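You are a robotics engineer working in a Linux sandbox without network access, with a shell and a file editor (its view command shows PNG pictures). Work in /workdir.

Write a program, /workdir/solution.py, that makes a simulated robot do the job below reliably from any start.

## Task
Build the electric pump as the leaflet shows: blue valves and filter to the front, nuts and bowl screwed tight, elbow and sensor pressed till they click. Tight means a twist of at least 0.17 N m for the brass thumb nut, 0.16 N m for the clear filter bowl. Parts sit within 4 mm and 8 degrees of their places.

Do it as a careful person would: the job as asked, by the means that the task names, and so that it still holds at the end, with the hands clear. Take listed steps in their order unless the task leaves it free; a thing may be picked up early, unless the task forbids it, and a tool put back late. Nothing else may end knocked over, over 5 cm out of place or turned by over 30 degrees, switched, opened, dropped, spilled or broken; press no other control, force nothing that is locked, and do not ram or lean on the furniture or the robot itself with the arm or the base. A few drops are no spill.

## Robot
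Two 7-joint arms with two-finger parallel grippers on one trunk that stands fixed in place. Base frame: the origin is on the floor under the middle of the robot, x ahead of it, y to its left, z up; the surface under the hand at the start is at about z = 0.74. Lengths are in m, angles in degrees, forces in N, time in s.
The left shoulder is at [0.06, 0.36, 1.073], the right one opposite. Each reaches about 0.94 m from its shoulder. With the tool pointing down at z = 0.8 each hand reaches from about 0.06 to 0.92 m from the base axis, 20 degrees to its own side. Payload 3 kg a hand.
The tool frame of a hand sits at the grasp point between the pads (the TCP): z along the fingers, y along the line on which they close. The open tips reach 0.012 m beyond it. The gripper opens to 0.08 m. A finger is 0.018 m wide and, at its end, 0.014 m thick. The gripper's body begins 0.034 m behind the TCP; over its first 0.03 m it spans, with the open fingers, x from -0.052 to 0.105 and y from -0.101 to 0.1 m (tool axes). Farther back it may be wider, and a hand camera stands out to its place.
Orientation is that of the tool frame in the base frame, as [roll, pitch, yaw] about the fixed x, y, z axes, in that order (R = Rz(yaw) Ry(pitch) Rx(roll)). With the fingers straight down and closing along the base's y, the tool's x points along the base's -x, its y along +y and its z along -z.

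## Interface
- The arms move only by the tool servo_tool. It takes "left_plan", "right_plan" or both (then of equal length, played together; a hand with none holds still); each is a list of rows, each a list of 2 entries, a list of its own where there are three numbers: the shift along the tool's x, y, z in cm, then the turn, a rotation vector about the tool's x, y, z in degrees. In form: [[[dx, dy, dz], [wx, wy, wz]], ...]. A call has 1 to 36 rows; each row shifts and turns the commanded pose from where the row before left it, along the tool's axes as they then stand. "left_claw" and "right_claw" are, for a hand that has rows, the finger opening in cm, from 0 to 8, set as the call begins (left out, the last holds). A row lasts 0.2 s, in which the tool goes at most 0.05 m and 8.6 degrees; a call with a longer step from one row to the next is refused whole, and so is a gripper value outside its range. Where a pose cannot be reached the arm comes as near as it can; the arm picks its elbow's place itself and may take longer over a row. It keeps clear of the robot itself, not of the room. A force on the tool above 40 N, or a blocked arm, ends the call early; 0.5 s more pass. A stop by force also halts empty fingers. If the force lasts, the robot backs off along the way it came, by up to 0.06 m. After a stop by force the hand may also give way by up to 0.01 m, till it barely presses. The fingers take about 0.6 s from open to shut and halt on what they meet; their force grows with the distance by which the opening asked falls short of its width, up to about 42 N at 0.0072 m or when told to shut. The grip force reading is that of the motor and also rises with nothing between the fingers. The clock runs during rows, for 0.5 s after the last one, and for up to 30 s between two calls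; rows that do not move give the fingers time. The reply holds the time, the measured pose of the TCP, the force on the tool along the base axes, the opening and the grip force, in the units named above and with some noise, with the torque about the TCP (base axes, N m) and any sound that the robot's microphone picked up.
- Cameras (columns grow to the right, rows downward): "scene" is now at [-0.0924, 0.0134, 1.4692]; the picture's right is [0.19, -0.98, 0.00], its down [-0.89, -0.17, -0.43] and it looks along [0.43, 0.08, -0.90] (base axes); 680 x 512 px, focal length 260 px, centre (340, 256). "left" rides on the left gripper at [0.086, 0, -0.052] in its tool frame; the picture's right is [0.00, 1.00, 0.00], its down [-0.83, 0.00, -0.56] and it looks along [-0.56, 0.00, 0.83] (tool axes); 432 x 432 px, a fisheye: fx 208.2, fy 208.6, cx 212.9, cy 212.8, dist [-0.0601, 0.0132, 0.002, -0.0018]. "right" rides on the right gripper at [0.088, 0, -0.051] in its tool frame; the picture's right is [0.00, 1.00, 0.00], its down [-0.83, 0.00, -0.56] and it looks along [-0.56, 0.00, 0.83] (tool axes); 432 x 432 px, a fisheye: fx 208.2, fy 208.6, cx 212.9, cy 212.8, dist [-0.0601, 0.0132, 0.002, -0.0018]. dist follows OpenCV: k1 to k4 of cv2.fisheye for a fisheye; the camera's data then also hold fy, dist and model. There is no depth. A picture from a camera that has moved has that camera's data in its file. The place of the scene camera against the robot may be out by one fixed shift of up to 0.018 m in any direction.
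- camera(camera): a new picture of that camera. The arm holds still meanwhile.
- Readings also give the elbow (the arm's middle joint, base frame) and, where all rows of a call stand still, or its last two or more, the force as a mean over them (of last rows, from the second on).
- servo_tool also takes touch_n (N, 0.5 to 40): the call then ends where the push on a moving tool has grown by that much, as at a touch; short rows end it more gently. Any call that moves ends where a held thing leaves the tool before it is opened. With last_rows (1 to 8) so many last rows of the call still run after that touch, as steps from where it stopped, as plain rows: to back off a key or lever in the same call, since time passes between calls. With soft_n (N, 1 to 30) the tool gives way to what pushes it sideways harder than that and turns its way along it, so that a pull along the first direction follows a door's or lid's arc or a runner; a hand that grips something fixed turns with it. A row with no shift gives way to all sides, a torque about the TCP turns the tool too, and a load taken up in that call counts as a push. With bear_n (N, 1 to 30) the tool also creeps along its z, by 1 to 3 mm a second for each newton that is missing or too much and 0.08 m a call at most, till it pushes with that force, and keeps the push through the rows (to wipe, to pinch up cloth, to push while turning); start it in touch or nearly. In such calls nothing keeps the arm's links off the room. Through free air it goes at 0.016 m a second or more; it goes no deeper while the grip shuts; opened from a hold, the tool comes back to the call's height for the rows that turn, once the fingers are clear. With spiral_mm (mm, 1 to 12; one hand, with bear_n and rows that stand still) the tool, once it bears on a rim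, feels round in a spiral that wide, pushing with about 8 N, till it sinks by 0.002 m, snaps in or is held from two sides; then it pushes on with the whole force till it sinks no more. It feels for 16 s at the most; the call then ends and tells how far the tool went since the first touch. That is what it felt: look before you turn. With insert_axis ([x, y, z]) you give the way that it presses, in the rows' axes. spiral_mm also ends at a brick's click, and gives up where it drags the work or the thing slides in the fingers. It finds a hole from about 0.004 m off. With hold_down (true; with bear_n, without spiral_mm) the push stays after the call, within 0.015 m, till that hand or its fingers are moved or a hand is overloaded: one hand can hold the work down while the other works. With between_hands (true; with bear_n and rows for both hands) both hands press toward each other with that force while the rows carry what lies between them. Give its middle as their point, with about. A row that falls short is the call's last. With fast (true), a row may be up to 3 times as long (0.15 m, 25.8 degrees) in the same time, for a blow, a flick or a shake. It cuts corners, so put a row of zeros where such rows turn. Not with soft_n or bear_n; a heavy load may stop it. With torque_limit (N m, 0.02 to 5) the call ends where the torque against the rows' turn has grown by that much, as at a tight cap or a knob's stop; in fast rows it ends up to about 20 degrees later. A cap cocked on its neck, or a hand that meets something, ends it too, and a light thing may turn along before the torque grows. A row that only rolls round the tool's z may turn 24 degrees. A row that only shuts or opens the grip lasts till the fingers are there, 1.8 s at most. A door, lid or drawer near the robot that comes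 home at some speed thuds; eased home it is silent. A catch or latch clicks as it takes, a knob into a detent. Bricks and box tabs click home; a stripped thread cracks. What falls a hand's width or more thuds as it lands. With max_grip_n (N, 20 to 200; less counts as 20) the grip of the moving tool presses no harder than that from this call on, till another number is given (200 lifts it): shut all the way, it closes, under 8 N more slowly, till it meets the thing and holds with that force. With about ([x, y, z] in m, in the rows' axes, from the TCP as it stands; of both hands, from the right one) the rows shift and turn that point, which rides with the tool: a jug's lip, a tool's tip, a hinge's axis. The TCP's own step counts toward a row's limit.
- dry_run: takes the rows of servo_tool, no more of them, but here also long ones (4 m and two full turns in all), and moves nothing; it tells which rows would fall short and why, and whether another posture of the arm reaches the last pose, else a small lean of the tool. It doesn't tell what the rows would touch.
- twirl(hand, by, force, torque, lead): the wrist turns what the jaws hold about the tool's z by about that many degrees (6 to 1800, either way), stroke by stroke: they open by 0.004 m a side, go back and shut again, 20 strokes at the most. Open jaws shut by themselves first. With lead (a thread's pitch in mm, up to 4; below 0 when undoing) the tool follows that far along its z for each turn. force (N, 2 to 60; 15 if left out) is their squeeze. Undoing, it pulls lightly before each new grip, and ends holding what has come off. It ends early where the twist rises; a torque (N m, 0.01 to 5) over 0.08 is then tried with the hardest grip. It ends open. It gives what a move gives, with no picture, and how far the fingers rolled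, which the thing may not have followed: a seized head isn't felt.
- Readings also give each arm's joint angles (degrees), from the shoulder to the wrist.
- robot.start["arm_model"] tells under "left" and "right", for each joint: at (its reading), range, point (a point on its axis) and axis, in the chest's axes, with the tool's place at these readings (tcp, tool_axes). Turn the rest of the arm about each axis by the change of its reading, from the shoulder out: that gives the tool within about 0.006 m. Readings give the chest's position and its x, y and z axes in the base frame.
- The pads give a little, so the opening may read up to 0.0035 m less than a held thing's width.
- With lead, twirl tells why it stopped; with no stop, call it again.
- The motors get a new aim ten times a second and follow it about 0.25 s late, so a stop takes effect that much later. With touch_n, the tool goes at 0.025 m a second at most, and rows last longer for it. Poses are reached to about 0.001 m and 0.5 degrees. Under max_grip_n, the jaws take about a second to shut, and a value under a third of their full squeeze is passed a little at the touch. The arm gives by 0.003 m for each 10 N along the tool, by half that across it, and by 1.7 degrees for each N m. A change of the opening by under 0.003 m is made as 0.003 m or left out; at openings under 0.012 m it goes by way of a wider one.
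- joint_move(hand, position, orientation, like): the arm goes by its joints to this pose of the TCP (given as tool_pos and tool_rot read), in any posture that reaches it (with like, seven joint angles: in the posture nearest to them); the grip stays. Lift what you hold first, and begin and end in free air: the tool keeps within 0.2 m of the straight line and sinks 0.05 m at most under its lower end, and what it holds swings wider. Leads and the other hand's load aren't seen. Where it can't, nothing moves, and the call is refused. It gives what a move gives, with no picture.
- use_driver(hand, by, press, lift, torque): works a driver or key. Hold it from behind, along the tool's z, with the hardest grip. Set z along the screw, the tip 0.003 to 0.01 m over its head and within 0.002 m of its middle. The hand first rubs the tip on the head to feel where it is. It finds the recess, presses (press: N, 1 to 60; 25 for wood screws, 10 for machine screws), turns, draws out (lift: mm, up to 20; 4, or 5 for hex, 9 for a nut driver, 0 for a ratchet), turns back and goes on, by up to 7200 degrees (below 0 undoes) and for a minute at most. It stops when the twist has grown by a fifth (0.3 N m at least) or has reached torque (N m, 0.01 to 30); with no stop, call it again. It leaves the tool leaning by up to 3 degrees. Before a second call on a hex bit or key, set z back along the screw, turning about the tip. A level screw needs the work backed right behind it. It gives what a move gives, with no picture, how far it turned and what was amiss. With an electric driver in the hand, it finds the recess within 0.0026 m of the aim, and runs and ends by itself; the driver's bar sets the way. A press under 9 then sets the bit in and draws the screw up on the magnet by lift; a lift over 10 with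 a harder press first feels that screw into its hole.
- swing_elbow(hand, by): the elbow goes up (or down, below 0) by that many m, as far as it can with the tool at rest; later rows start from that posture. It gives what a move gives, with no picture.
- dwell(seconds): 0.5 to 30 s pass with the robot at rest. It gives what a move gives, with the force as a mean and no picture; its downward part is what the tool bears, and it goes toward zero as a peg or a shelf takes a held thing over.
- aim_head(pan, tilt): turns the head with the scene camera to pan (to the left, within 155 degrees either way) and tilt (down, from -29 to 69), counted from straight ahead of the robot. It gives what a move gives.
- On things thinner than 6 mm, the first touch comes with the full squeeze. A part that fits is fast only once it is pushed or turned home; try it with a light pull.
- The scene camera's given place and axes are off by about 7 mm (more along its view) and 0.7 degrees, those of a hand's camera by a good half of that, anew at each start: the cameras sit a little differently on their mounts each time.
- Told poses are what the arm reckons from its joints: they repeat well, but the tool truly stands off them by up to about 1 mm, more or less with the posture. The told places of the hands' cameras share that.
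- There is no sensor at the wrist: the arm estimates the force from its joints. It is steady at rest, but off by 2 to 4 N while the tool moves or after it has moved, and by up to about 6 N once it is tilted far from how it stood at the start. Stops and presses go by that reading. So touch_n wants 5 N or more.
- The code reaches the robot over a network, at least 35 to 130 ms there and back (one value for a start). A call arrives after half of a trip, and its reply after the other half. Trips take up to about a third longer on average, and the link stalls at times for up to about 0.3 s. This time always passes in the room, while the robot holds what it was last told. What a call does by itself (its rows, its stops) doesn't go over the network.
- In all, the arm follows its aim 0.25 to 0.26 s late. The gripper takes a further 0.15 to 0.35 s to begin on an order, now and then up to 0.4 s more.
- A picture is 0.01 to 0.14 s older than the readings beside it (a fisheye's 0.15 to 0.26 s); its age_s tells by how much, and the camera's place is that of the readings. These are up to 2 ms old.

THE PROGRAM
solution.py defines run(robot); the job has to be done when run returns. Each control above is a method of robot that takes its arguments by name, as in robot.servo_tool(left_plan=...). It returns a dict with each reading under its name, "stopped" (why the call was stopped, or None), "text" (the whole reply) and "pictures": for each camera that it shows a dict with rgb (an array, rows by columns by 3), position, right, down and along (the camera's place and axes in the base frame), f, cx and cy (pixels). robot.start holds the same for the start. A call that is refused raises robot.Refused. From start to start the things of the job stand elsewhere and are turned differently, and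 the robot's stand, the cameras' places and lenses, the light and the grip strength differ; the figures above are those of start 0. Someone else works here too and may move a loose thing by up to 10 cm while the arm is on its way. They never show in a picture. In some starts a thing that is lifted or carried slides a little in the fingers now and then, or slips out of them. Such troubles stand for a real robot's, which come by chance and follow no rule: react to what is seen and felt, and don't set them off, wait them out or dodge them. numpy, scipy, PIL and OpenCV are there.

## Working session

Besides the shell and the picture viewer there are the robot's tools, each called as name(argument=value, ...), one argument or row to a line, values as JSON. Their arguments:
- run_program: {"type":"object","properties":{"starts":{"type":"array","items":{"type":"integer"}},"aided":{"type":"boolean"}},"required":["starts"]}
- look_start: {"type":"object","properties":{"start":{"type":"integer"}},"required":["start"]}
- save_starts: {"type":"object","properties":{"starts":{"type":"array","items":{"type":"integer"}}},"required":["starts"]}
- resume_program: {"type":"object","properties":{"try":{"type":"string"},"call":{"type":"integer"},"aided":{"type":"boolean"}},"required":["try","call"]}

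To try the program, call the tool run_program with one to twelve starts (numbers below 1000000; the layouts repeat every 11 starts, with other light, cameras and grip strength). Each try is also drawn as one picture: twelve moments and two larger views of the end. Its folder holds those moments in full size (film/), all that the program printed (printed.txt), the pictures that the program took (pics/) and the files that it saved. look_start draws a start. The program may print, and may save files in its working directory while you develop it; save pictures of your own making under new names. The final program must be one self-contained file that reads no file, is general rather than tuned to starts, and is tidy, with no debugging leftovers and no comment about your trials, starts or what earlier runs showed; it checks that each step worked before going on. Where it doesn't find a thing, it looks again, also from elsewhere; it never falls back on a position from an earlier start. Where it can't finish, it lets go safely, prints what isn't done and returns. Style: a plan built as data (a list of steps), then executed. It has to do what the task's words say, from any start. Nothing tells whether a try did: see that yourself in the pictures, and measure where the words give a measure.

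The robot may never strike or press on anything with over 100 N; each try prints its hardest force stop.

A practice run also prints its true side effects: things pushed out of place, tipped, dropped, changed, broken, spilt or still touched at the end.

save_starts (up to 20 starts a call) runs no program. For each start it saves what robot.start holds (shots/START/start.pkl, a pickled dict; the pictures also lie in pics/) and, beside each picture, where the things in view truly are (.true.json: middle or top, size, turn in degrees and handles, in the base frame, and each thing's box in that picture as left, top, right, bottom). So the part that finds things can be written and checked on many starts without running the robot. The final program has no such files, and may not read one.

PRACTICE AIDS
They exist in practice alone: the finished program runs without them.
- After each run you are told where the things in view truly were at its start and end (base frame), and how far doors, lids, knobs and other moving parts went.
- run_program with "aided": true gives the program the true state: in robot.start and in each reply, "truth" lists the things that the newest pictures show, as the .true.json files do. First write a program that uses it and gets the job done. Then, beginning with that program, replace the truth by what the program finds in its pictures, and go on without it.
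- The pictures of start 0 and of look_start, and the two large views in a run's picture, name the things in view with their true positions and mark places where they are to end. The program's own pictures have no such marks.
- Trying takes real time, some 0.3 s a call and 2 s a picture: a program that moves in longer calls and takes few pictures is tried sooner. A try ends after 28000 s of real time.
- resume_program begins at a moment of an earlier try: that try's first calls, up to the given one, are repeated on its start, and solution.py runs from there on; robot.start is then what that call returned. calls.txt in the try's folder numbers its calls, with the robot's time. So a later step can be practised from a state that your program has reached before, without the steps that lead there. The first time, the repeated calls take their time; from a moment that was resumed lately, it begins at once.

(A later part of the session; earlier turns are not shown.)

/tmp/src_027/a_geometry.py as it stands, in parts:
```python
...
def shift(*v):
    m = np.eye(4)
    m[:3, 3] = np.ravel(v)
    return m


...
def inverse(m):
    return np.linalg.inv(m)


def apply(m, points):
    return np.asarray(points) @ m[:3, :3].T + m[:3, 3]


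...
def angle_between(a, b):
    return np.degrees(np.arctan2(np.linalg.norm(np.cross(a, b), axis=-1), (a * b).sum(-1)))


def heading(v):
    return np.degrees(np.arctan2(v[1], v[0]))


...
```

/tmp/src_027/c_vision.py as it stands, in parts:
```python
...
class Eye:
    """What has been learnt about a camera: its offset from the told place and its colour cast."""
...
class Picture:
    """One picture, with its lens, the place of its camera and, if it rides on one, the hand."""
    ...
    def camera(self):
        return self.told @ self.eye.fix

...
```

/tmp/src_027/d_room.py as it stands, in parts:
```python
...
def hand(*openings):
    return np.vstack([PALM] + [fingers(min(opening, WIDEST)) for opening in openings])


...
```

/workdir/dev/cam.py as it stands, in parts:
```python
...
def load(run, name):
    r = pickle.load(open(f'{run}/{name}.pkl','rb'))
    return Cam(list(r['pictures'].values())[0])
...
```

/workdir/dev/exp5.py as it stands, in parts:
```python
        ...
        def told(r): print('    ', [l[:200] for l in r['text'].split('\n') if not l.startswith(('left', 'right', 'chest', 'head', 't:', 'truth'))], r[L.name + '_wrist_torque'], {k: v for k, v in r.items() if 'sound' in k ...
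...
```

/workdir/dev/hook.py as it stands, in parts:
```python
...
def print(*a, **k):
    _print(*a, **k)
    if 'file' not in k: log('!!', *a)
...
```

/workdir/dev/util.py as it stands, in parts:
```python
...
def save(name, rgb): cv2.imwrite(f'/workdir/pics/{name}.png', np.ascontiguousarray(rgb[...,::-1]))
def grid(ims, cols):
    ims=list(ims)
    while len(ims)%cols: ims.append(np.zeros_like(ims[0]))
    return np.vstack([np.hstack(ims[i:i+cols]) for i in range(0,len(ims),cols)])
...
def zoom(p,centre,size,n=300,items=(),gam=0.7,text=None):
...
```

View /workdir/runs/027_start496/film.png

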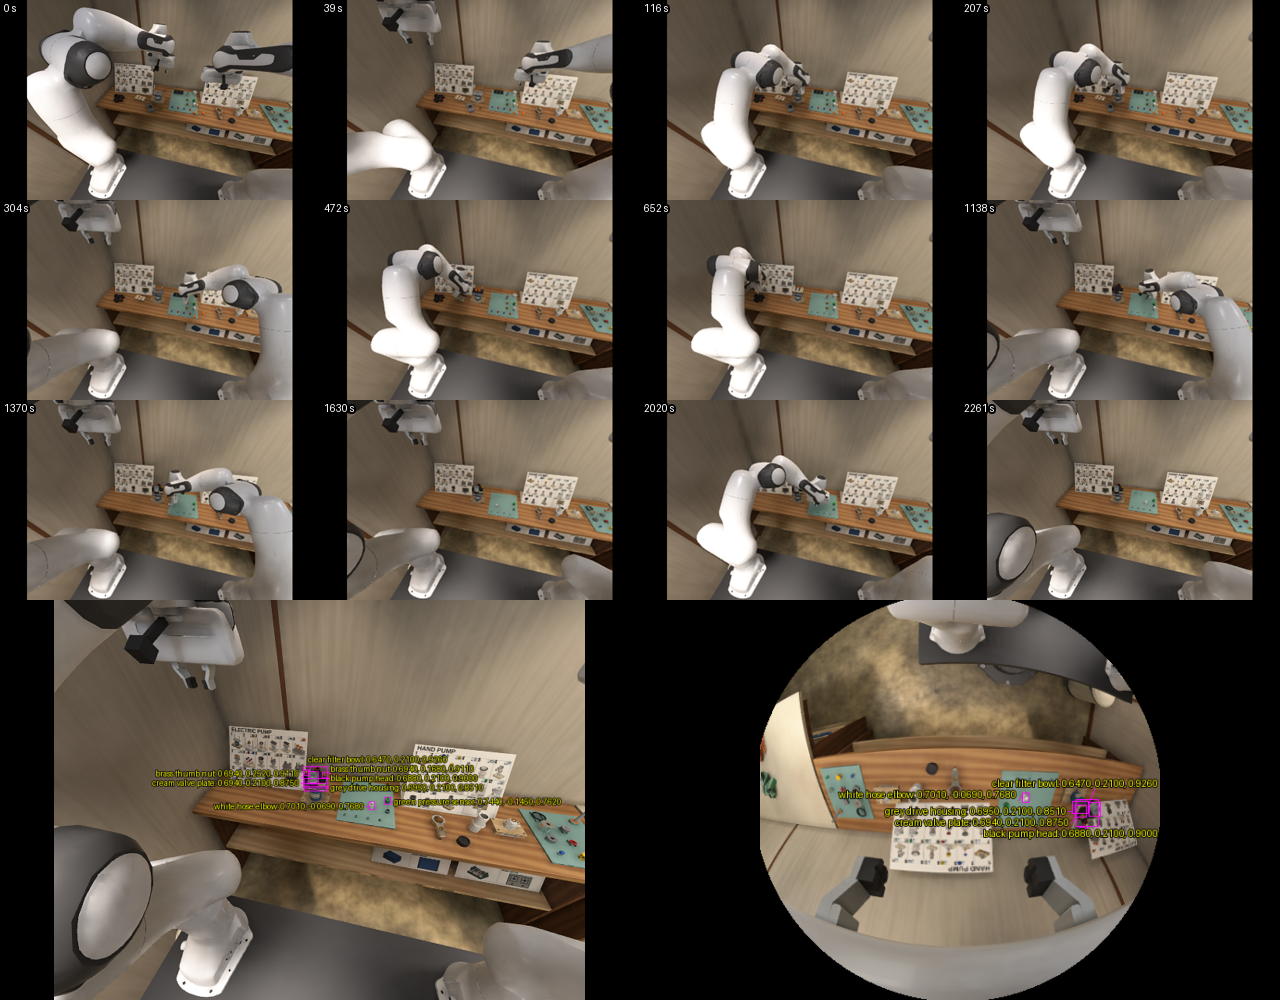

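```bash
cd /workdir; cat dev/util.py | head -50; cat runs/027_start496/pics/003_left.json; echo; ls runs/027_start496/pics/*.png | sed 's/.*\///' | sort -n | tail -75 | tr '\n' ' '; echo; ls runs/027_start505/pics/*.png | sed 's/.*\///' | sort -n | tail -40 | tr '\n' ' '; sed -n 1,75p src/c_vision.py
```

```text
import pickle, numpy as np, cv2, glob, json
from sol import *
def save(name, rgb): cv2.imwrite(f'/workdir/pics/{name}.png', np.ascontiguousarray(rgb[...,::-1]))
def grid(ims, cols):
    ims=list(ims)
    while len(ims)%cols: ims.append(np.zeros_like(ims[0]))
    return np.vstack([np.hstack(ims[i:i+cols]) for i in range(0,len(ims),cols)])
EYES={}
def eye_of(run,h):
    k=(run.rstrip('/').split('start')[-1],h)
    if k not in EYES:
        EYES[k]=Eye()
        try: EYES[k].fix,EYES[k].cast=pickle.load(open(f'/workdir/dev/cal/{k[0]}.pk','rb'))[h]
        except (OSError,KeyError): pass
    return EYES[k]
def loadpic(run,name):
    r=pickle.load(open(f'{run}/{name}.pkl','rb')); h,d=list(r['pictures'].items())[0]; st=r.get('state'); tool=None; op=0
    if st and h!='scene':
        tool=shift(np.array(st[h+'_tool_pos'])*1000); tool[:3,:3]=Rotation.from_euler('xyz',st[h+'_tool_rot'],degrees=True).as_matrix(); op=st[h+'_width']*1000
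    p=Picture(d,eye_of(run,h),tool,op); p.hand=h; p.truth=r.get('truth'); p.name=name
    return p
np.set_printoptions(precision=2,suppress=True,linewidth=200)
KINDS = {'hub': HUB, 'bearing': BEARING, 'housing': HOUSING, 'diaphragm': DIAPHRAGM, 'piston': PISTON, 'plate': PLATE, 'blue': BLUE_VALVE, 'red': RED_VALVE,
         'head': HEAD, 'nut': NUT, 'gauze': FILTER, 'bowl': BOWL, 'elbow': ELBOW, 'sensor': SENSOR}
def kind_of(t): return next((k for n, k in KINDS.items() if n in t['name'].split()), None)
def pose_of(t):
    k = kind_of(t); return shift(np.array(t['centre']) * 1000) @ turn(Z, t['yaw']) @ shift(-k.shape.centre)
STANDS={0:(494.1,160),7:(494.1,160),10:(494,160),2:(744,110),3:(694,110),5:(694,110),9:(694,110),4:(644.1,159.2),6:(594.1,160),8:(444,210),1:(744,210)}
def survey(s): return [loadpic(f'../runs/013_start{s}',n) for n in 'L0 L1 L2 L3 L4 L5 R0 R1 R2 R3 R4 R5'.split()]
def zoom(p,centre,size,n=300,items=(),gam=0.7,text=None):
    t=np.array(centre,float); c=p.camera[:3,3]; d=unit(t-c); a=np.cross(d,Z)
    if np.linalg.norm(a)<0.2: a=np.cross(d,X)
    a=unit(a); b=np.cross(d,a); i,j=np.meshgrid(*[(np.arange(n)-n/2+.5)*size/n]*2)
    im=cv2.remap(p.rgb,p.project(t+i[...,None]*a+j[...,None]*b).astype(np.float32),None,cv2.INTER_CUBIC)
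    im=(255*(im/255.)**gam).astype(np.uint8)
    for k,(shape,pose) in enumerate(items):
        P=apply(pose,p.outline(shape,inverse(p.camera)@pose)[0])-c; P=P*(((t-c)@d)/(P@d))[:,None]+c-t
        for x,y in zip(P@a*n/size+n/2-.5,P@b*n/size+n/2-.5): cv2.circle(im,(int(x*16),int(y*16)),12,[(255,0,255),(0,255,255)][k%2],-1,cv2.LINE_AA,4)
    if text: cv2.putText(im,text,(2,12),0,0.42,(255,255,0),1,cv2.LINE_AA)
    return im
def draw(p,items,scale=1.5):
    im=cv2.resize(p.rgb,None,fx=scale,fy=scale,interpolation=cv2.INTER_CUBIC)
    for shape,pose in items:
        for x,y in (p.outline(shape,inverse(p.camera)@pose)[1]+.5)*scale-.5: cv2.circle(im,(int(x*16),int(y*16)),10,(255,0,255),-1,cv2.LINE_AA,4)
    return im[::-1,::-1].copy() if p.dist is not None else im
{"position": [0.5985, 0.2227, 1.1021], "right": [-0.2573, 0.9663, 0.0024], "down": [0.7982, 0.2111, 0.5643], "along": [0.5448, 0.1472, -0.8256], "f": 208.2, "cx": 212.9, "cy": 212.8, "fy": 208.6, "dist": [-0.0601, 0.0132, 0.002, -0.0018], "model": "fisheye", "age_s": 0.183}
416_right.png 422_right.png 424_right.png 426_right.png 428_right.png 435_right.png 444_left.png 446_left.png 453_left.png 463_left.png 465_left.png 474_left.png 476_left.png 478_left.png 481_right.png 483_right.png 491_right.png 498_right.png 500_right.png 507_right.png 515_right.png 517_right.png 524_right.png 531_right.png 533_right.png 540_right.png 548_right.png 550_right.png 557_right.png 565_left.png 567_left.png 574_left.png 583_right.png 585_right.png 592_right.png 599_right.png 601_right.png 608_right.png 616_right.png 618_right.png 625_right.png 633_left.png 635_left.png 642_left.png 650_left.png 652_left.png 659_left.png 667_right.png 669_right.png 676_right.png 685_left.png 687_left.png 694_left.png 701_left.png 703_left.png 710_left.png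 717_left.png 719_left.png 727_left.png 734_left.png 736_left.png 743_left.png 751_right.png 753_right.png 760_right.png 768_right.png 770_right.png 777_right.png 784_right.png 786_right.png 793_right.png 802_right.png 804_right.png 812_right.png 814_right.png 
325_left.png 327_left.png 334_left.png 349_left.png 351_left.png 358_left.png 371_left.png 373_left.png 383_left.png 385_left.png 387_left.png 389_left.png 391_left.png 393_left.png 395_left.png 398_right.png 400_right.png 402_right.png 404_right.png 406_right.png 409_right.png 411_right.png 413_right.png 415_right.png 417_right.png 420_left.png 422_left.png 424_left.png 426_left.png 428_left.png 430_left.png 432_left.png 434_left.png 437_right.png 439_right.png 441_right.png 443_right.png 446_right.png 448_right.png 450_right.png 

# ---------------------------------------------------------------- pictures

TONE_STEPS = 30000
COLOUR_LOW, COLOUR_STEP, COLOUR_CELLS = np.array([2.0, -1.2, -1.8]), np.array([0.2, 0.025, 0.025]), (19, 110, 110)


@functools.cache
def paint_table():
    """For each paint and each colour, how far the colour speaks for the paint, from -1 to 1."""
    colours = (COLOUR_LOW + COLOUR_STEP * np.indices(COLOUR_CELLS).reshape(3, -1).T).astype(np.float32)
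    densities = np.zeros((len(PAINTS), len(colours)), np.float32)
    for paint, mean, spread, (a, b, c) in COLOURS:
        root = np.linalg.cholesky(np.outer(spread, spread) * [[1, a, b], [a, 1, c], [b, c, 1]])
        far = np.square((colours - mean) @ np.linalg.inv(root).T).sum(1)
        rows = sum(row[0] == paint for row in COLOURS)
        densities[PAINTS.index(paint)] += 0.075 / rows / root.diagonal().prod() * (1 + far / 4) ** -3.5
    shares = np.array([BACKGROUND.get(paint, 0.015) for paint in PAINTS], np.float32)
    return np.clip(np.log(densities / (shares @ densities + 0.002)) / 3, -1, 1).astype(np.float16)


@dataclass
class Eye:
    """What has been learnt about a camera: its offset from the told place and its colour cast."""
    fix: np.ndarray = field(default_factory=lambda: np.eye(4))
    cast: np.ndarray = field(default_factory=lambda: np.zeros(3))


class Picture:
    """One picture, with its lens, the place of its camera and, if it rides on one, the hand."""

    def __init__(self, data, eye, tool=None, opening=0):
        self.rgb, self.eye, self.tool, self.opening = np.asarray(data["rgb"]), eye, tool, opening
        self.focal = np.float32([data["f"], data.get("fy", data["f"])])
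        self.middle = np.float32([data["cx"], data["cy"]])
        self.dist = np.float32([1, *data["dist"]])[::-1] if data.get("model") == "fisheye" else None
        self.told = shift(np.array(data["position"]) * 1000)
        self.told[:3, :3] = Rotation.from_matrix(np.array([data["right"], data["down"], data["along"]]).T).as_matrix()
        self.tones = cv2.GaussianBlur((np.sqrt(self.rgb / 255) * TONE_STEPS).astype(np.uint16), (0, 0), 0.6)

    @property
    def camera(self):
        return self.told @ self.eye.fix

    def pixels(self, q):
        """Where points given in the camera's frame appear."""
        if self.dist is None:
            return q[..., :2] / np.maximum(q[..., 2:], 1e-6) * self.focal + self.middle
        r = np.hypot(q[..., 0], q[..., 1]) + 1e-9
        t = np.minimum(np.arctan2(r, q[..., 2]), 1.4)
        return q[..., :2] * (t * np.polyval(self.dist, t * t) / r)[..., None] * self.focal + self.middle

    def project(self, points):
        return self.pixels(apply(inverse(self.camera), points))

    def rays(self, uv):
        xy = (np.asarray(uv, float) - self.middle) / self.focal
        if self.dist is None:
            return unit(np.concatenate([xy, np.ones_like(xy[..., :1])], -1)) @ self.camera[:3, :3].T
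        d = t = np.linalg.norm(xy, axis=-1, keepdims=True) + 1e-9
        for _ in range(6):
            t = d / np.polyval(self.dist, np.minimum(t * t, 2))
        return np.concatenate([xy * np.sin(t) / d, np.cos(t)], -1) @ self.camera[:3, :3].T

    def on_level(self, uv, z):
        ray, eye = self.rays(uv), self.camera[:3, 3]
        return eye + ray * (z - eye[2]) / np.minimum(ray[..., 2:], -1e-3)

    def inside(self, uv):
        size = np.array(self.rgb.shape[1::-1])
        if self.dist is not None:
            return np.linalg.norm(uv - size / 2, axis=-1) < size[0] / 2 - 10
        return ((uv > 3) & (uv < size - 4)).all(-1)
```

```bash
cd /workdir/dev; cat > raw.py <<'E'
"""access to a run without hook: pictures only"""
from util import *
import os
MOUNT={}
for h in ('left','right'):
    st=pickle.load(open('/workdir/shots/0/start.pkl','rb')); t=shift(np.array(st[h+'_tool_pos'])*1000); t[:3,:3]=Rotation.from_euler('xyz',st[h+'_tool_rot'],degrees=True).as_matrix()
    MOUNT[h]=inverse(t)@Picture(st['pictures'][h],Eye()).told
class Raw:
    def __init__(s,name):
        s.dir=glob.glob(f'/workdir/runs/*{name}')[-1]; s.eyes={h:Eye() for h in MOUNT}
        s.files={int(os.path.basename(f).split('_')[0]):f for f in glob.glob(s.dir+'/pics/*.png') if '/000_' not in f}; s.ns=sorted(s.files)
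    def pic(s,n,opening=50):
        f=s.files[n]; h=f.split('_')[-1][:-4]; d=json.load(open(f[:-3]+'json')); d['rgb']=cv2.imread(f)[...,::-1].copy()
        p=Picture(d,s.eyes[h],None,opening); p.tool=p.told@inverse(MOUNT[h]); p.n=n; p.hand=h; return p
E
python3 - <<'E'
from raw import *
r=Raw('027_start496'); ims=[]
for n in r.ns:
    if n>=444:
        p=r.pic(n); t=p.tool
        print(n,p.hand[0],t[:3,3].round(),'lean %.0f'%angle_between(t[:3,2],-Z),'yaw %.0f'%heading(-t[:3,0]),end=' | ')
        if n<=660: ims.append(zoom(p,apply(t,(0,0,35)),170,200,text=f'{n}{p.hand[0]}'))
save('a496',grid(ims,7))
r=Raw('027_start505'); ims=[]
for n in r.ns:
    if n>=371: 
        p=r.pic(n); ims.append(zoom(p,(587,142,753),150,200,text=f'{n}{p.hand[0]} {p.camera[:3,3].round().astype(int)}'))
save('a505',grid(ims,7))
E
```

```text
444 l [651.  56. 847.] lean 1 yaw 50 | 446 l [662. -10. 832.] lean 0 yaw 50 | 453 l [646. 210. 985.] lean 0 yaw -90 | 463 l [ 578. -194.  854.] lean 0 yaw -89 | 465 l [ 628. -148.  839.] lean 0 yaw -89 | 474 l [627. 113. 956.] lean 0 yaw -15 | 476 l [628.  -8. 956.] lean 0 yaw 15 | 478 l [738.  53. 956.] lean 0 yaw 0 | 481 r [591.  91. 840.] lean 0 yaw 112 | 483 r [653.  66. 825.] lean 0 yaw 112 | 491 r [653. -33. 826.] lean 0 yaw 0 | 498 r [700.  16. 840.] lean 0 yaw -0 | 500 r [654. -33. 825.] lean 0 yaw -0 | 507 r [617.  27. 825.] lean 0 yaw -0 | 515 r [571. -24. 841.] lean 0 yaw -180 | 517 r [615.  26. 827.] lean 0 yaw 180 | 524 r [651. -58. 825.] lean 0 yaw -180 | 531 r [700.  -9. 840.] lean 0 yaw -1 | 533 r [655. -57. 827.] lean 0 yaw -1 | 540 r [630.  14. 825.] lean 0 yaw -0 | 548 r [583. -36. 841.] lean 0 yaw 180 | 550 r [627.  14. 827.] lean 1 yaw -180 | 557 r [638. -70. 825.] lean 0 yaw -180 | 565 l [ 596. -120.  842.] lean 0 yaw -180 | 567 l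 [640. -71. 827.] lean 0 yaw -180 | 574 l [628.  13. 824.] lean 0 yaw 180 | 583 r [581. -37. 842.] lean 0 yaw 180 | 585 r [627.  13. 827.] lean 0 yaw 180 | 592 r [637. -70. 826.] lean 0 yaw -180 | 599 r [ 593. -121.  841.] lean 1 yaw -180 | 601 r [639. -71. 827.] lean 1 yaw -180 | 608 r [626.  14. 825.] lean 0 yaw 180 | 616 r [676. -36. 842.] lean 0 yaw -0 | 618 r [631.  15. 827.] lean 0 yaw -0 | 625 r [642. -70. 825.] lean 0 yaw -1 | 633 l [ 595. -121.  842.] lean 1 yaw 180 | 635 l [641. -71. 827.] lean 1 yaw 180 | 642 l [628.  14. 826.] lean 0 yaw 180 | 650 l [672. -38. 842.] lean 0 yaw -0 | 652 l [628.  13. 827.] lean 0 yaw -0 | 659 l [639. -71. 825.] lean 0 yaw -0 | 667 r [ 593. -121.  841.] lean 0 yaw 180 | 669 r [639. -71. 828.] lean 1 yaw 180 | 676 r [626.  14. 825.] lean 0 yaw 180 | 685 l [673. -36. 840.] lean 0 yaw -0 | 687 l [627.  14. 827.] lean 0 yaw -0 | 694 l [640. -71. 825.] lean 0 yaw -0 | 701 l [685. -21. 842.] lean 1 yaw -0 | 703 l [640. -71. 827.] lean 1 yaw 0 | 710 l [626.  14. 825.] lean 0 yaw -0 | 717 l [584. -36. 842.] lean 0 yaw 180 | 719 l [628.  14. 827.] lean 0 yaw -180 | 727 l [640. -70. 825.] lean 0 yaw 180 | 734 l [ 595. -121.  841.] lean 0 yaw 180 | 736 l [640. -71. 826.] lean 0 yaw 180 | 743 l [628.  13. 825.] lean 0 yaw 180 | 751 r [581. -37. 842.] lean 0 yaw -180 | 753 r [626.  14. 827.] lean 1 yaw -180 | 760 r [638. -69. 825.] lean 0 yaw 180 | 768 r [687. -20. 841.] lean 0 yaw -0 | 770 r [642. -69. 828.] lean 0 yaw -0 | 777 r [629.  15. 825.] lean 0 yaw 0 | 784 r [675. -35. 843.] lean 0 yaw -0 | 786 r [630.  15. 827.] lean 0 yaw -0 | 793 r [642. -69. 826.] lean 0 yaw -0 | 802 r [ 600.  -48. 1031.] lean 0 yaw -0 | 804 r [ 649.  -47. 1031.] lean 0 yaw 30 | 812 r [ 599.  -47. 1031.] lean 0 yaw 0 | 814 r [ 649.  -47. 1032.] lean 0 yaw 30 |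 
```

View /workdir/pics/a496.png

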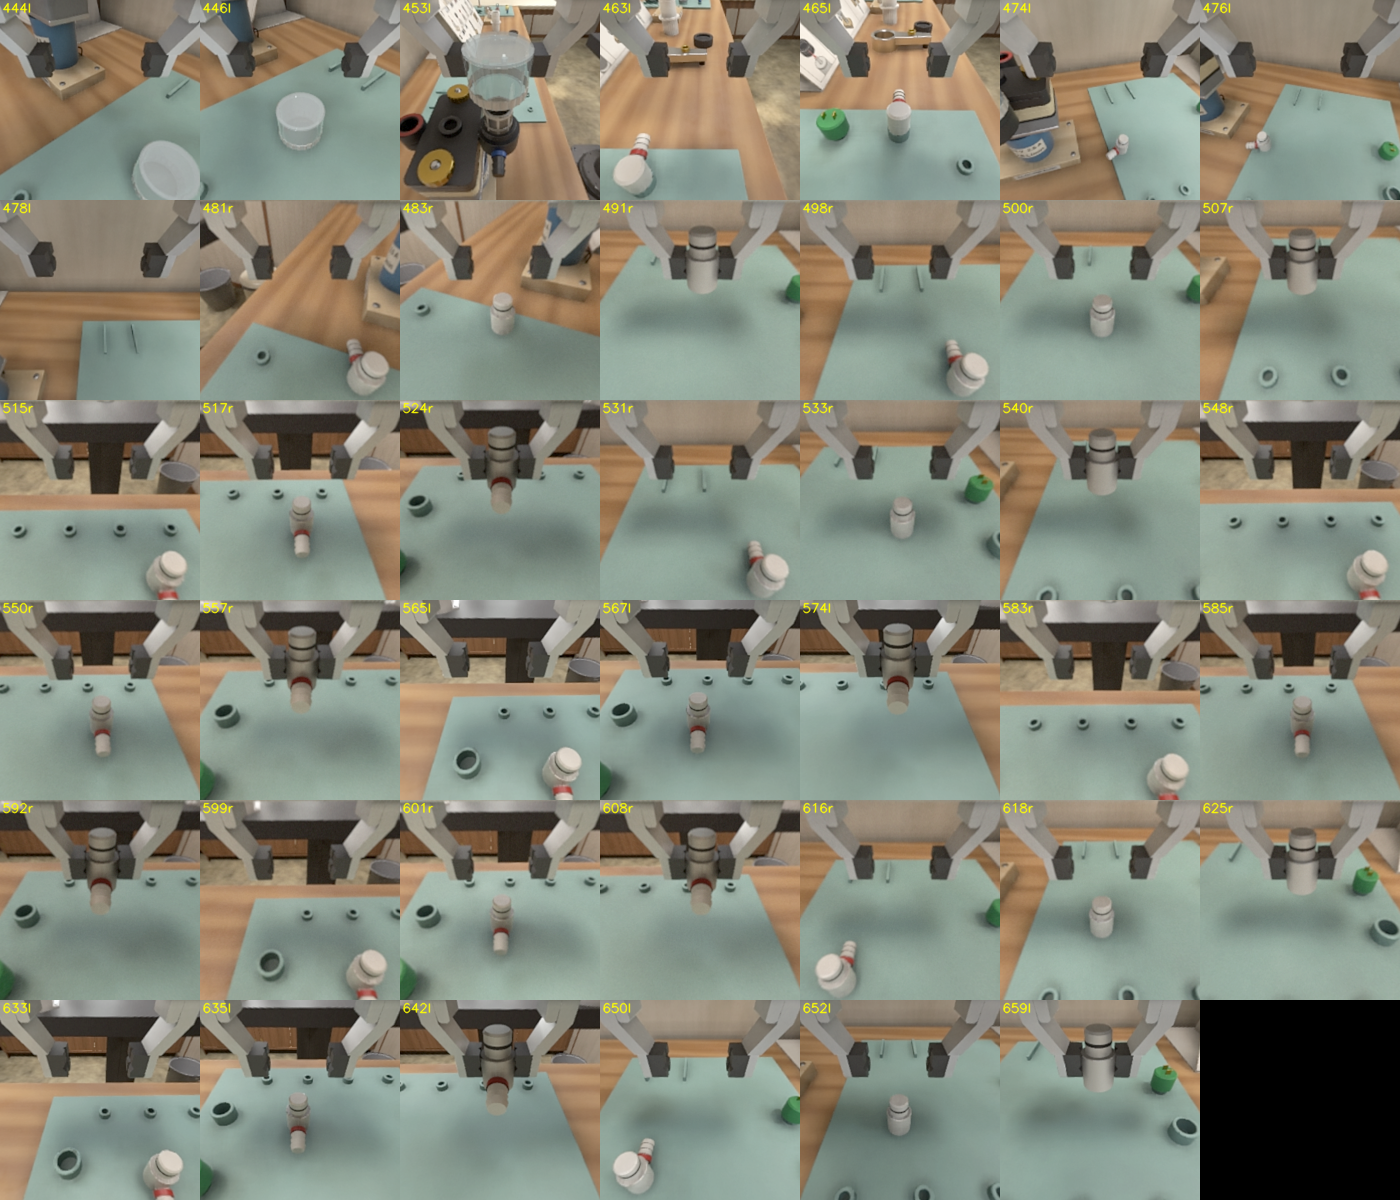

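View /workdir/pics/a505.png

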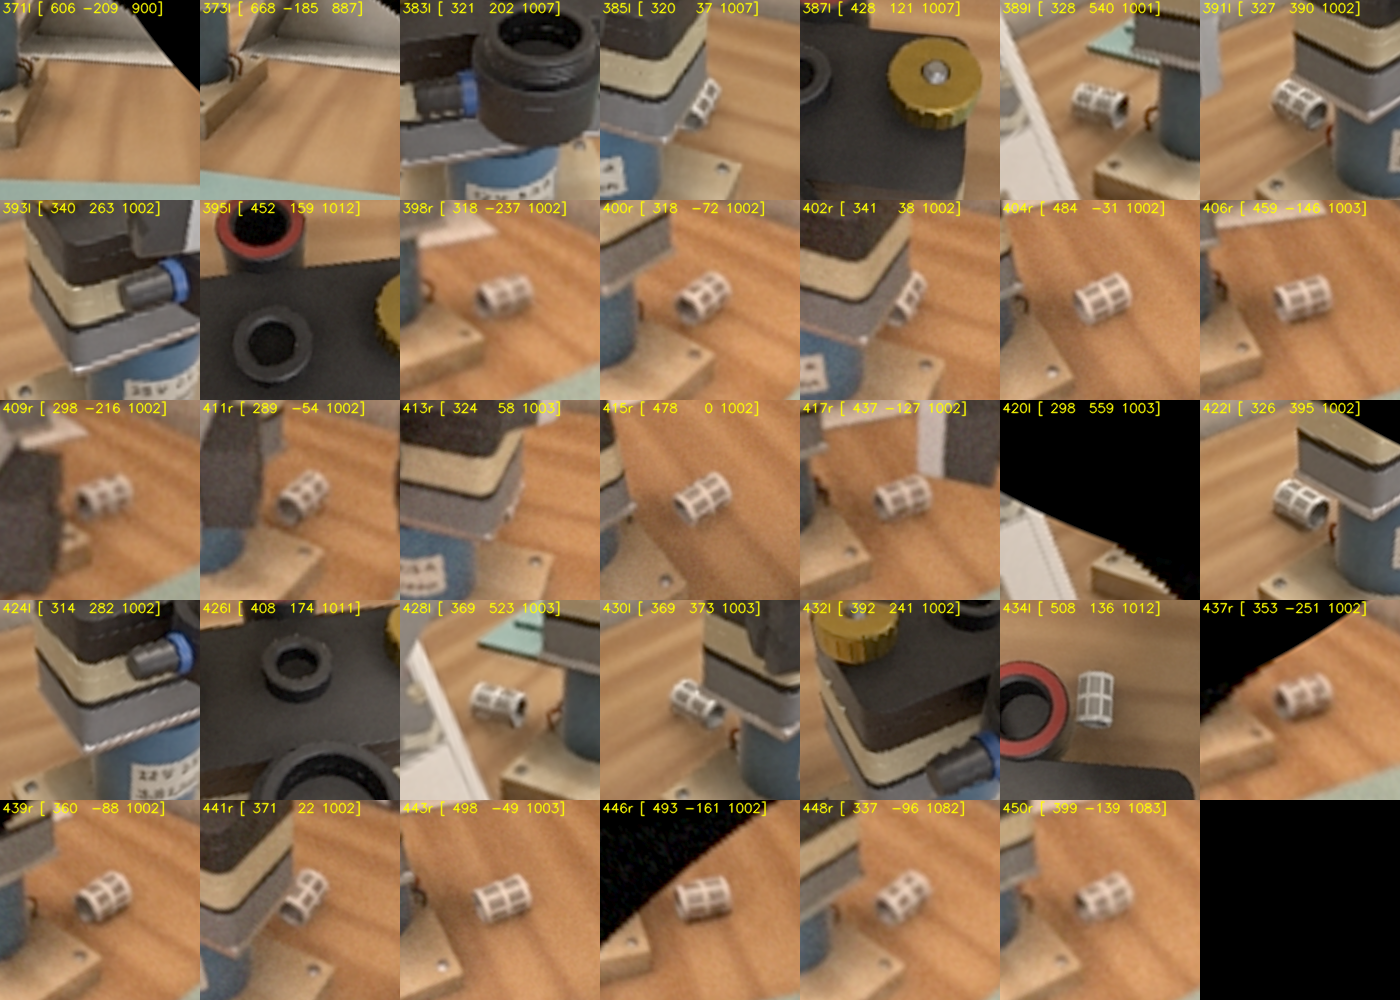

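```bash
cd /workdir; cat src/f_grasp.py; sed -n 1,179p src/c_vision2.py
```

```text
# ---------------------------------------------------------------- choosing a grasp

@dataclass(frozen=True)
class Grips:
    """The ways to hold a kind of part: tool poses in the part's frame, widths and costs."""
    poses: np.ndarray
    widths: np.ndarray
    costs: np.ndarray


@functools.cache
def grips_of(kind):
    poses, widths, costs = [], [], []
    for hold in kind.holds:
        low, high = hold.z
        line = np.linspace(low, high, 25)
        spots = np.array([(x, 0, z) for z in line for x in np.linspace(-0.5, 0.5, 31 if hold.length else 1) * hold.length])
        heights = np.linspace(low - 4, high + 5.5, min(14, int(high - low + 9.5) + 1))
        asides = (0, -10, 10, -22, 22, -36, 36) if hold.length > 50 else (0, -3, 3, -6, 6, -7.5, 7.5)
        closings = [c + half for c in hold.closing for half in (0, 180)] if hold.closing else [90]
        for closing in closings:
            frame = shift(*hold.at, 0) @ turn(Z, closing - 90)
            near = np.vstack([fingers(hold.width + 0.6), PALM[::5]])
            for height, aside, tilt in itertools.product(heights, asides, range(-180, 180, 10)):
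                pad = shift(aside, 0, height) @ turn(Y, tilt) @ DOWN
                touched = spots[np.abs(apply(inverse(pad), spots)).max(1) < PAD_HALF]
                overlap = np.ptp(touched[:, 2]) if len(touched) else 0
                pose = frame @ pad @ shift(0, 0, -PAD_MIDDLE)
                if overlap >= min(4.5, 0.55 * (high - low)) and not kind.shape.meets(apply(pose, near)):
                    poses.append(pose)
                    widths.append(hold.width)
                    costs.append(hold.cost + 0.35 * max(0, min(high - low, 11) - overlap) + abs(aside) * (0.1 if hold.length > 50 else 0.27)
                                 + 0.05 * abs(height - (low + high) / 2) + 0.01 * abs(closing - closings[0]) % 1.8)
    return Grips(np.array(poses), np.array(widths), np.array(costs))


def likenesses(kind, pose):
    """The poses that look the same as this one."""
    if kind.turns:
        spins = np.arange(kind.turns) * 360 / kind.turns
    else:
        spins = heading(pose[2, :2]) + np.arange(0, 360, 10)
    same = [pose @ turn(Z, spin) for spin in spins]
    if kind.two_faced:
        same += [p @ shift(kind.shape.centre) @ turn(X, 180) @ shift(-kind.shape.centre) for p in same]
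    return np.array(same)


def nearest_likeness(kind, pose, other):
    """Of the poses that look like the first, the one that is turned least against the other."""
    same = likenesses(kind, pose)
    best = same[(same[:, :3, :3] * other[:3, :3]).sum((1, 2)).argmax()]
    return best if kind.turns else best @ turn(Z, heading((inverse(best) @ other)[:3, 0]))


STEEPEST = 90
TAKING_GAP, LEAVING_GAP, TWIRLING_GAP = 6, 4, 16
HOVER = 55


class Station:
    """What it costs an arm to have a part in its fingers at one place, for every grip.

    A quick estimate is made for all grips at once; the room for the whole hand is only
    measured for those that come into question.  Where the part is to be screwed on by the
    length of a thread, the tool has to stand on its axis and needs room all round.
    """

    def __init__(self, arm, grips, poses, terrain, gap=TAKING_GAP, lift=HOVER, extra=0, thread=0):
        self.arm, self.grips, self.poses, self.terrain, self.gap, self.thread = arm, grips, poses, terrain, gap, thread
        self.known = {}
        self.costs = np.full((len(grips.costs), len(poses)), np.inf)
        downward = -grips.poses[:, :3, 2] @ poses[:, 2, :3].T
        slant = np.abs(grips.poses[:, :3, 1] @ poses[:, 2, :3].T)
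        allowed = (downward >= np.cos(np.radians(3 if thread else STEEPEST + 1))) & (slant < 0.25)
        if thread:
            allowed &= np.linalg.norm(grips.poses[:, :2, 3], axis=1, keepdims=True) < 2.5
        for width in np.unique(grips.widths):
            for pairs in batches(np.argwhere(allowed & (grips.widths == width)[:, None])):
                tools = poses[pairs[:, 1]] @ grips.poses[pairs[:, 0]]
                keep = terrain.may_fit(outposts(width + gap), tools)
                (g, p), tools = pairs[keep].T, tools[keep]
                slack = np.min([arm.slack(raised(tools, up)) for up in (0, lift / 2, lift)], axis=0)
                lean = np.degrees(np.arccos(np.minimum(downward[g, p], 1)))
                self.costs[g, p] = lean / 30 + (lean / 35) ** 2 + 10 * slant[g, p] + arm.unease(tools, slack)
        self.costs += extra

    def best(self, grip):
        """The cost and the part's pose for the best use of a grip."""
        if grip not in self.known:
            best = np.inf, None
            width = self.grips.widths[grip]
            points = hand(width, width + self.gap)
            if self.thread:
                sweep = [apply(shift(0, 0, self.thread) @ turn(Z, spin), fingers(width + TWIRLING_GAP)) for spin in range(0, 180, 20)]
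                points = np.vstack([points, *sweep])
            for p in np.argsort(self.costs[grip]):
                if self.costs[grip, p] >= best[0]:
                    break
                tool = self.poses[p] @ self.grips.poses[grip]
                room = min(self.terrain.room(points, tool), self.terrain.room(PALM, tool) - 1)
                arm_room = self.terrain.room(self.arm.links(tool)) if room > 0 else 0
                if arm_room >= ARM_ROOM:
                    cost = self.costs[grip, p] + 2.5 / room + 4 / self.terrain.room(PALM, tool) + 28 / arm_room - 2
                    best = min(best, (cost, self.poses[p]), key=lambda b: b[0])
            self.known[grip] = best
        return self.known[grip]


@dataclass
class Transfer:
    """One arm takes a part that has the pose start and lets go of it at the pose end, which may be the seat of a step."""
    cost: float
    arm: Arm
    grip: np.ndarray
    width: float
    start: np.ndarray
    end: np.ndarray
    step: object = None


def link(sources, targets, limit=np.inf, step=None):
    """The best transfer under the limit between the stations, which are listed arm by arm, or None."""
    grips, best = sources[0].grips, None
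    bounds = np.array([grips.costs + a.costs.min(1) + b.costs.min(1) + 1 for a, b in zip(sources, targets)])
    for side, grip in zip(*np.unravel_index(np.argsort(bounds, axis=None), bounds.shape)):
        source, target = sources[side], targets[side]
        if bounds[side, grip] >= limit:
            break
        taking, start = source.best(grip)
        if grips.costs[grip] + taking + target.costs[grip].min() < limit:
            leaving, end = target.best(grip)
            cost = grips.costs[grip] + taking + leaving
            if cost < limit:
                limit, best = cost, Transfer(cost, source.arm, grips.poses[grip], grips.widths[grip], start, end, step)
    return best


@dataclass
class Slide:
    """One arm sets a fingertip on a part and draws it along the way."""
    cost: float
    arm: Arm
    tool: np.ndarray
    way: np.ndarray
    opening: float = 0


def fingertip_on(points, angles, opening):
    """Poses of the hand, tilted, slanted and spun by the angles, whose lowest corner rests on the points."""
    tools = np.tile(np.eye(4), (len(points), 1, 1))
    tools[:, :3, :3] = Rotation.from_euler("yxz", angles, degrees=True).as_matrix() @ DOWN[:3, :3]
    corners = np.array([(x, side * (opening / 2 + 13), FINGER_TIP) for x in (-8, 8) for side in (-1, 1)])
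    lowest = corners[(tools[:, 2, :3] @ corners.T).argmin(1)]
    tools[:, :3, 3] = points - np.einsum("nij,nj->ni", tools[:, :3, :3], lowest)
    return tools


def touch_points(part, way):
    """The points on top of a part on which a fingertip may draw it, and the one at which it would be least apt to tip."""
    shape = part.kind.shape
    skin = apply(part.pose, shape.skin[:, :3])
    top = skin[skin[:, 2] > skin[:, 2].max() - 3]
    depth = np.min([s.gap(apply(inverse(part.pose), top - 4 * Z)) for s in shape.solids], axis=0)
    foot = np.ptp(skin[skin[:, 2] < skin[:, 2].min() + 1] @ unit(way)) / 2
    behind = np.clip(0.6 * np.ptp(skin[:, 2]) - 0.7 * foot, 0, 0.55 * foot)
    return top[depth <= min(np.median(depth), depth.min() + 1) + 0.1], part.centre - behind * unit(way)


def find_slide(arm, opening, part, way, terrain):
    """The best slide along the way that a random search turns up, or None.  A slide with little room or slack costs much."""
    top, ideal = touch_points(part, way)
    random, points, found = np.random.default_rng(0), hand(opening), []
    stops = np.array([shift(way * t) for t in np.linspace(0, 1, 2 + int(np.linalg.norm(way) / 15))])
    tries = np.c_[random.uniform((-60, -45, 0), (60, 45, 360), (30000, 3)), top[random.integers(len(top), size=30000)]]
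    for spread in (6, 4, 3, 3, 2, 2, 1, 0):
        tools = fingertip_on(tries[:, 3:], tries[:, :3], opening)
        slack = np.min([arm.slack(move @ tools) for move in (stops[0], stops[-1], shift(0, 0, HOVER))], axis=0)
        costs = ((np.hypot(*tries.T[:2]) / 12) ** 2 + arm.unease(tools, slack + 3 * spread + 3) + np.maximum(0, 4 - slack)
                 + 5 * np.linalg.norm((tries[:, 3:] - ideal)[:, :2], axis=1) / part.kind.shape.radius)
        order = np.argsort(costs)[:np.isfinite(costs).sum()]
        for move in (stops[0], stops[-1]):
            order = order[terrain.may_fit(outposts(opening), move @ tools[order])]
        for i in np.r_[order[:50], random.permutation(order[50:])[:150]]:
            poses = stops @ tools[i]
            bodies = np.vstack([apply(pose, points) for pose in poses]), np.vstack([arm.links(pose) for pose in poses])
            faults = sum((~terrain.keeps(margin, body)).sum() for margin, body in zip((1, 2), bodies)) + max(0, -2 - slack[i])
            room = 2 if faults else min(terrain.room(bodies[0]) + 1, terrain.room(bodies[1]))
            found.append((costs[i] + 60 / room + 5 * np.sqrt(faults), faults, tries[i], tools[i]))
        found = sorted(found, key=lambda f: f[0])[:20]
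        if not found or spread < 4 and found[0][1] > 150:
            return None
        tries = np.repeat([f[2] for f in found], 60, axis=0) + random.normal(0, spread, (60 * len(found), 6))
        tries[:, 3:] = top[np.linalg.norm(tries[:, None, 3:] - top, axis=2).argmin(1)]
    return next((Slide(cost, arm, tool, way, opening) for cost, faults, _, tool in found if not faults), None)


# ---------------------------------------------------------------- finding things

# Scores of a match between a shape and the pictures.
PLAIN, GOOD, FAIR, FAINT, POOR, HOPELESS = 0.8, 0.56, 0.45, 0.38, 0.33, 0.15
CELL, TILT_COST = 3, 0.01


@dataclass(eq=False)
class Part:
    """A part as it was seen.  The score tells that it is there, the merit which of two poses is the right one."""
    kind: Kind
    pose: np.ndarray
    score: float = 1
    sharpness: float = 0
    views: list = field(default_factory=list)
    misses: int = 0

    @property
    def merit(self):
        return self.score + 0.65 * self.sharpness

    @property
    def centre(self):
        return apply(self.pose, self.kind.shape.centre)

    @property
    def thing(self):
        return self.kind.shape, self.pose


def better(a, b):
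    return b if a is None or b.merit > a.merit else a


def square(reach, step):
    """Level offsets on a grid."""
    line = np.arange(-int(reach / step), int(reach / step) + 1) * step
    return np.stack(np.meshgrid(line, line, [0.0]), -1).reshape(-1, 3)


def scan(pictures, shape, pose, offsets=np.zeros((1, 3)), screens=()):
    """The best score of a shape over some shifts of a pose, and the pose that has it."""
    scores, weights = zip(*[p.match(shape, pose, offsets, screens) for p in pictures])
    scores = np.dot(weights, scores) / (sum(weights) + 1e-6)
    return scores.max(), shift(offsets[scores.argmax()]) @ pose


def locate(pictures, shape, pose, reach, yaws, screens=()):
    """The score and pose of a large thing that stands within reach of the pose."""
    turned = [nudge(pose, np.r_[0, 0, 0, 0, 0, yaw], pose[:3, 3]) for yaw in yaws]
    rough = sorted((scan(pictures, shape, p, square(reach, 5), screens) for p in turned), key=lambda r: -r[0])
    fitted = [refine(pictures, shape, p, [8, 8, 0, 0, 0, 3], (6, 4, 3, 2), screens) for _, p in rough[:3]]
    return max((scan(pictures, shape, p, screens=screens) for p in fitted), key=lambda r: r[0])


def find_mat(picture):
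    """The rough pose of the nearest green mat in a picture of the whole bench, or None."""
    cells = np.stack(np.meshgrid(np.arange(150, 1150, 5), np.arange(-700, 700, 5), [TABLE_HEIGHT]), -1)[:, :, 0]
    uv = picture.project(cells)
    lightness, redness, _ = np.moveaxis(picture.colours()[picture.index(uv)], 2, 0)
    seen = picture.inside(uv) & (lightness > np.median(lightness) - 0.3)
    green = np.uint8(seen & (redness < np.percentile(redness[seen], 3) + 0.06))
    green = cv2.morphologyEx(cv2.morphologyEx(green, cv2.MORPH_OPEN, np.ones((3, 3))), cv2.MORPH_CLOSE, np.ones((9, 9)))
    count, labels = cv2.connectedComponents(green)
    boxes = [cv2.minAreaRect(np.float32(cells[labels == k][:, :2])) for k in range(1, count)]
    boxes = [box for box in boxes if np.abs(np.sort(box[1]) - MAT_SIZE).max() < 55]
    if not boxes:
        return None
    centre, _, angle = min(boxes, key=lambda box: np.hypot(*box[0]))
    return shift(*centre, TABLE_HEIGHT) @ turn(Z, (angle + 45) % 90 - 135)


def learn_cast(pictures, mat):
    """Takes a camera's colour cast from how it shows the mat."""
    points, seen = apply(mat, square(100, 8) + Z * MAT_HEIGHT), []
    for p in pictures:
        free = p.free(apply(inverse(p.camera), points))
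        seen.append(p.colours()[p.index(p.project(points[free]))])
    seen = np.vstack(seen)
    if len(seen) > 100:
        pictures[0].eye.cast = np.median(seen, axis=0) - next(row[1] for row in COLOURS if row[0] == "mat")


def best_views(pictures, point, screens, count):
    seeing = [p for p in pictures if p.free(apply(inverse(p.camera), [point]), screens)[0]]
    return sorted(seeing, key=lambda p: np.linalg.norm(p.camera[:3, 3] - point))[:count]


@functools.cache
def resting_poses(kind, tilt, roll):
    """Poses of a part that rests so on the level z = 0, with its middle over the origin."""
    flat = tilt % 180 == 0
    yaws = [0] if flat and not kind.turns else range(0, 360 // (kind.turns if flat else 1), 12 if kind.turns else 30)
    poses = [turn(Z, yaw) @ turn(X, tilt) @ turn(Z, roll) @ shift(-kind.shape.centre) for yaw in yaws]
    return [shift(0, 0, -apply(pose, kind.shape.corners)[:, 2].min()) @ pose for pose in poses]


def settle(views, kind, pose, screens):
    """The part fitted to the views: at the height and tilt of the pose, unless it clearly lies otherwise."""
    best = None
    for spread, handicap in (([3, 3, 0, 0, 0, 8], 0), ([2, 2, 3, 0, 0, 5], 0.1), ([2, 2, 3, 10, 10, 5], 0.11)):
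        pose = refine(views, kind.shape, pose, spread, (2.5, 1.5) if best else (4, 2.5, 1.5), screens)
        score = scan(views, kind.shape, pose, screens=screens)[0]
        sharpness = np.mean([p.sharpness(kind.shape, pose, screens) for p in views])
        best = better(best, Part(kind, pose, score - handicap, sharpness))
    return best


def identify(views, kind, place, levels, screens):
    """The pose near the place that explains the views best as a part of this kind."""
    step = max(1.2 * np.linalg.norm(views[0].camera[:3, 3] - place) / views[0].focal[0], 0.05 * kind.shape.radius)
    reach = 3 + 0.36 * kind.shape.radius
    offsets, best = square(reach, max(step, reach / 6)), None
    for rests in (kind.rests[:1], kind.rests[1:] + kind.propped * (len(levels) > 1)):
        rough = []
        for level, rest in itertools.product(levels, rests):
            scans = [scan(views[:4], kind.shape, shift(*place[:2], level) @ pose, offsets, screens) for pose in resting_poses(kind, *rest)]
            handicap = 0.03 * (kind.rests.index(rest) if rest in kind.rests[:2] else 2)
            rough += [(score, handicap, pose) for score, pose in sorted(scans, key=lambda r: -r[0])[:3 if len(rests) == 1 else 2]]
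        for score, handicap, pose in sorted(rough, key=lambda r: r[1] - r[0])[:5]:
            if best is None or score > best.score - 0.12:
                part = settle(views, kind, pose, screens)
                best = better(best, replace(part, score=part.score - handicap))
        if not 0 < best.score < PLAIN:
            return best
    _, pose = scan(views[:4], kind.shape, best.pose, square(kind.shape.radius, max(step, reach / 6)), screens)
    return better(best, settle(views, kind, pose, screens)) if distance(pose, best.pose) > reach / 2 else best


def see_held(picture, kind, held):
    """The pose of a part in the tool's frame: as it was taken, unless it has clearly slid down or swung between the pads."""
    shape, tool = kind.shape, picture.tool
    across = unit(np.cross(tool[:3, 1], Z))
    axes = np.c_[across, tool[:3, 1], np.cross(across, tool[:3, 1])]
    slides, guesses = np.arange(-2, 13.0), []
    for tilt in range(-24, 25, 4):
        pose = tool @ shift(0, 0, PAD_MIDDLE) @ turn(Y, tilt) @ shift(0, 0, -PAD_MIDDLE) @ held
        scores = picture.match(shape, pose, np.outer(-slides, axes[:, 2]), ())[0] - TILT_COST * abs(tilt) - 0.004 * np.abs(slides)
        guesses.append((scores.max(), shift(-slides[scores.argmax()] * axes[:, 2]) @ pose))
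    best = taken = Part(kind, tool @ held, max(0.25, scan([picture], shape, tool @ held)[0] + 0.04))
    for pose in [taken.pose] + [pose for _, pose in sorted(guesses, key=lambda g: -g[0])[:2]]:
        pose = refine([picture], shape, pose, [0.5, 0.3, 1.2, 0.2, 0.6, 0.1], (3, 2, 1.5), (), axes)
        best = better(best, Part(kind, pose, scan([picture], shape, pose)[0] - TILT_COST * swerve(pose, taken.pose)))
    return held if distance(best.pose, taken.pose) < 3 and swerve(best.pose, taken.pose) < 5 else inverse(tool) @ best.pose


def likely_places(pictures, kinds, cells, usable, screens):
    """For each kind, the cells round which the pictures show most of its paints, with their merits."""
    sights, places = {}, {}
    for height in (9, 20):
        points, sights[height] = cells[usable] + Z * height, []
        for p in pictures:
            q = apply(inverse(p.camera), points)
            far = np.linalg.norm(q, axis=1)
            near = np.flatnonzero(far < 480)
            near = near[p.free(q[near], screens)]
            sights[height].append((p, near, p.pixels(q[near]), (300 / far[near]) ** 3))
    for kind in kinds:
        total, weight = np.zeros(usable.sum()), np.full(usable.sum(), 0.1)
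        for p, near, uv, share in sights[9 if kind.shape.high[2] < 17 else 20]:
            total[near] += share * np.max([p.paint_match(uv, PAINTS.index(paint)) for paint in kind.paints], axis=0)
            weight[near] += share
        merit = np.zeros(usable.shape, np.float32)
        merit[usable] = np.maximum(total / weight + 0.2, 0)
        size = np.mean((kind.shape.high - kind.shape.low)[:2]) / 2 / CELL
        merit = cv2.GaussianBlur(merit, (0, 0), 0.65 * size) - 0.7 * cv2.GaussianBlur(merit, (0, 0), 1.5 * size)
        peaks = usable & (merit > 0.02) & (merit == cv2.dilate(merit, np.ones((2 * int(size) + 1,) * 2)))
        places[kind] = sorted(zip(merit[peaks], cells[peaks]), key=lambda peak: -peak[0])
    return places


def overlap(a, b):
    """Whether two parts would lie in one another."""
    if np.linalg.norm(a.centre - b.centre) > a.kind.shape.radius + b.kind.shape.radius:
        return False
    cores = [p.kind.shape.centre + 0.6 * (p.kind.shape.skin[:, :3] - p.kind.shape.centre) for p in (a, b)]
    return any(q.kind.shape.meets(apply(inverse(q.pose) @ p.pose, core)) for p, q, core in zip((a, b), (b, a), cores))
```

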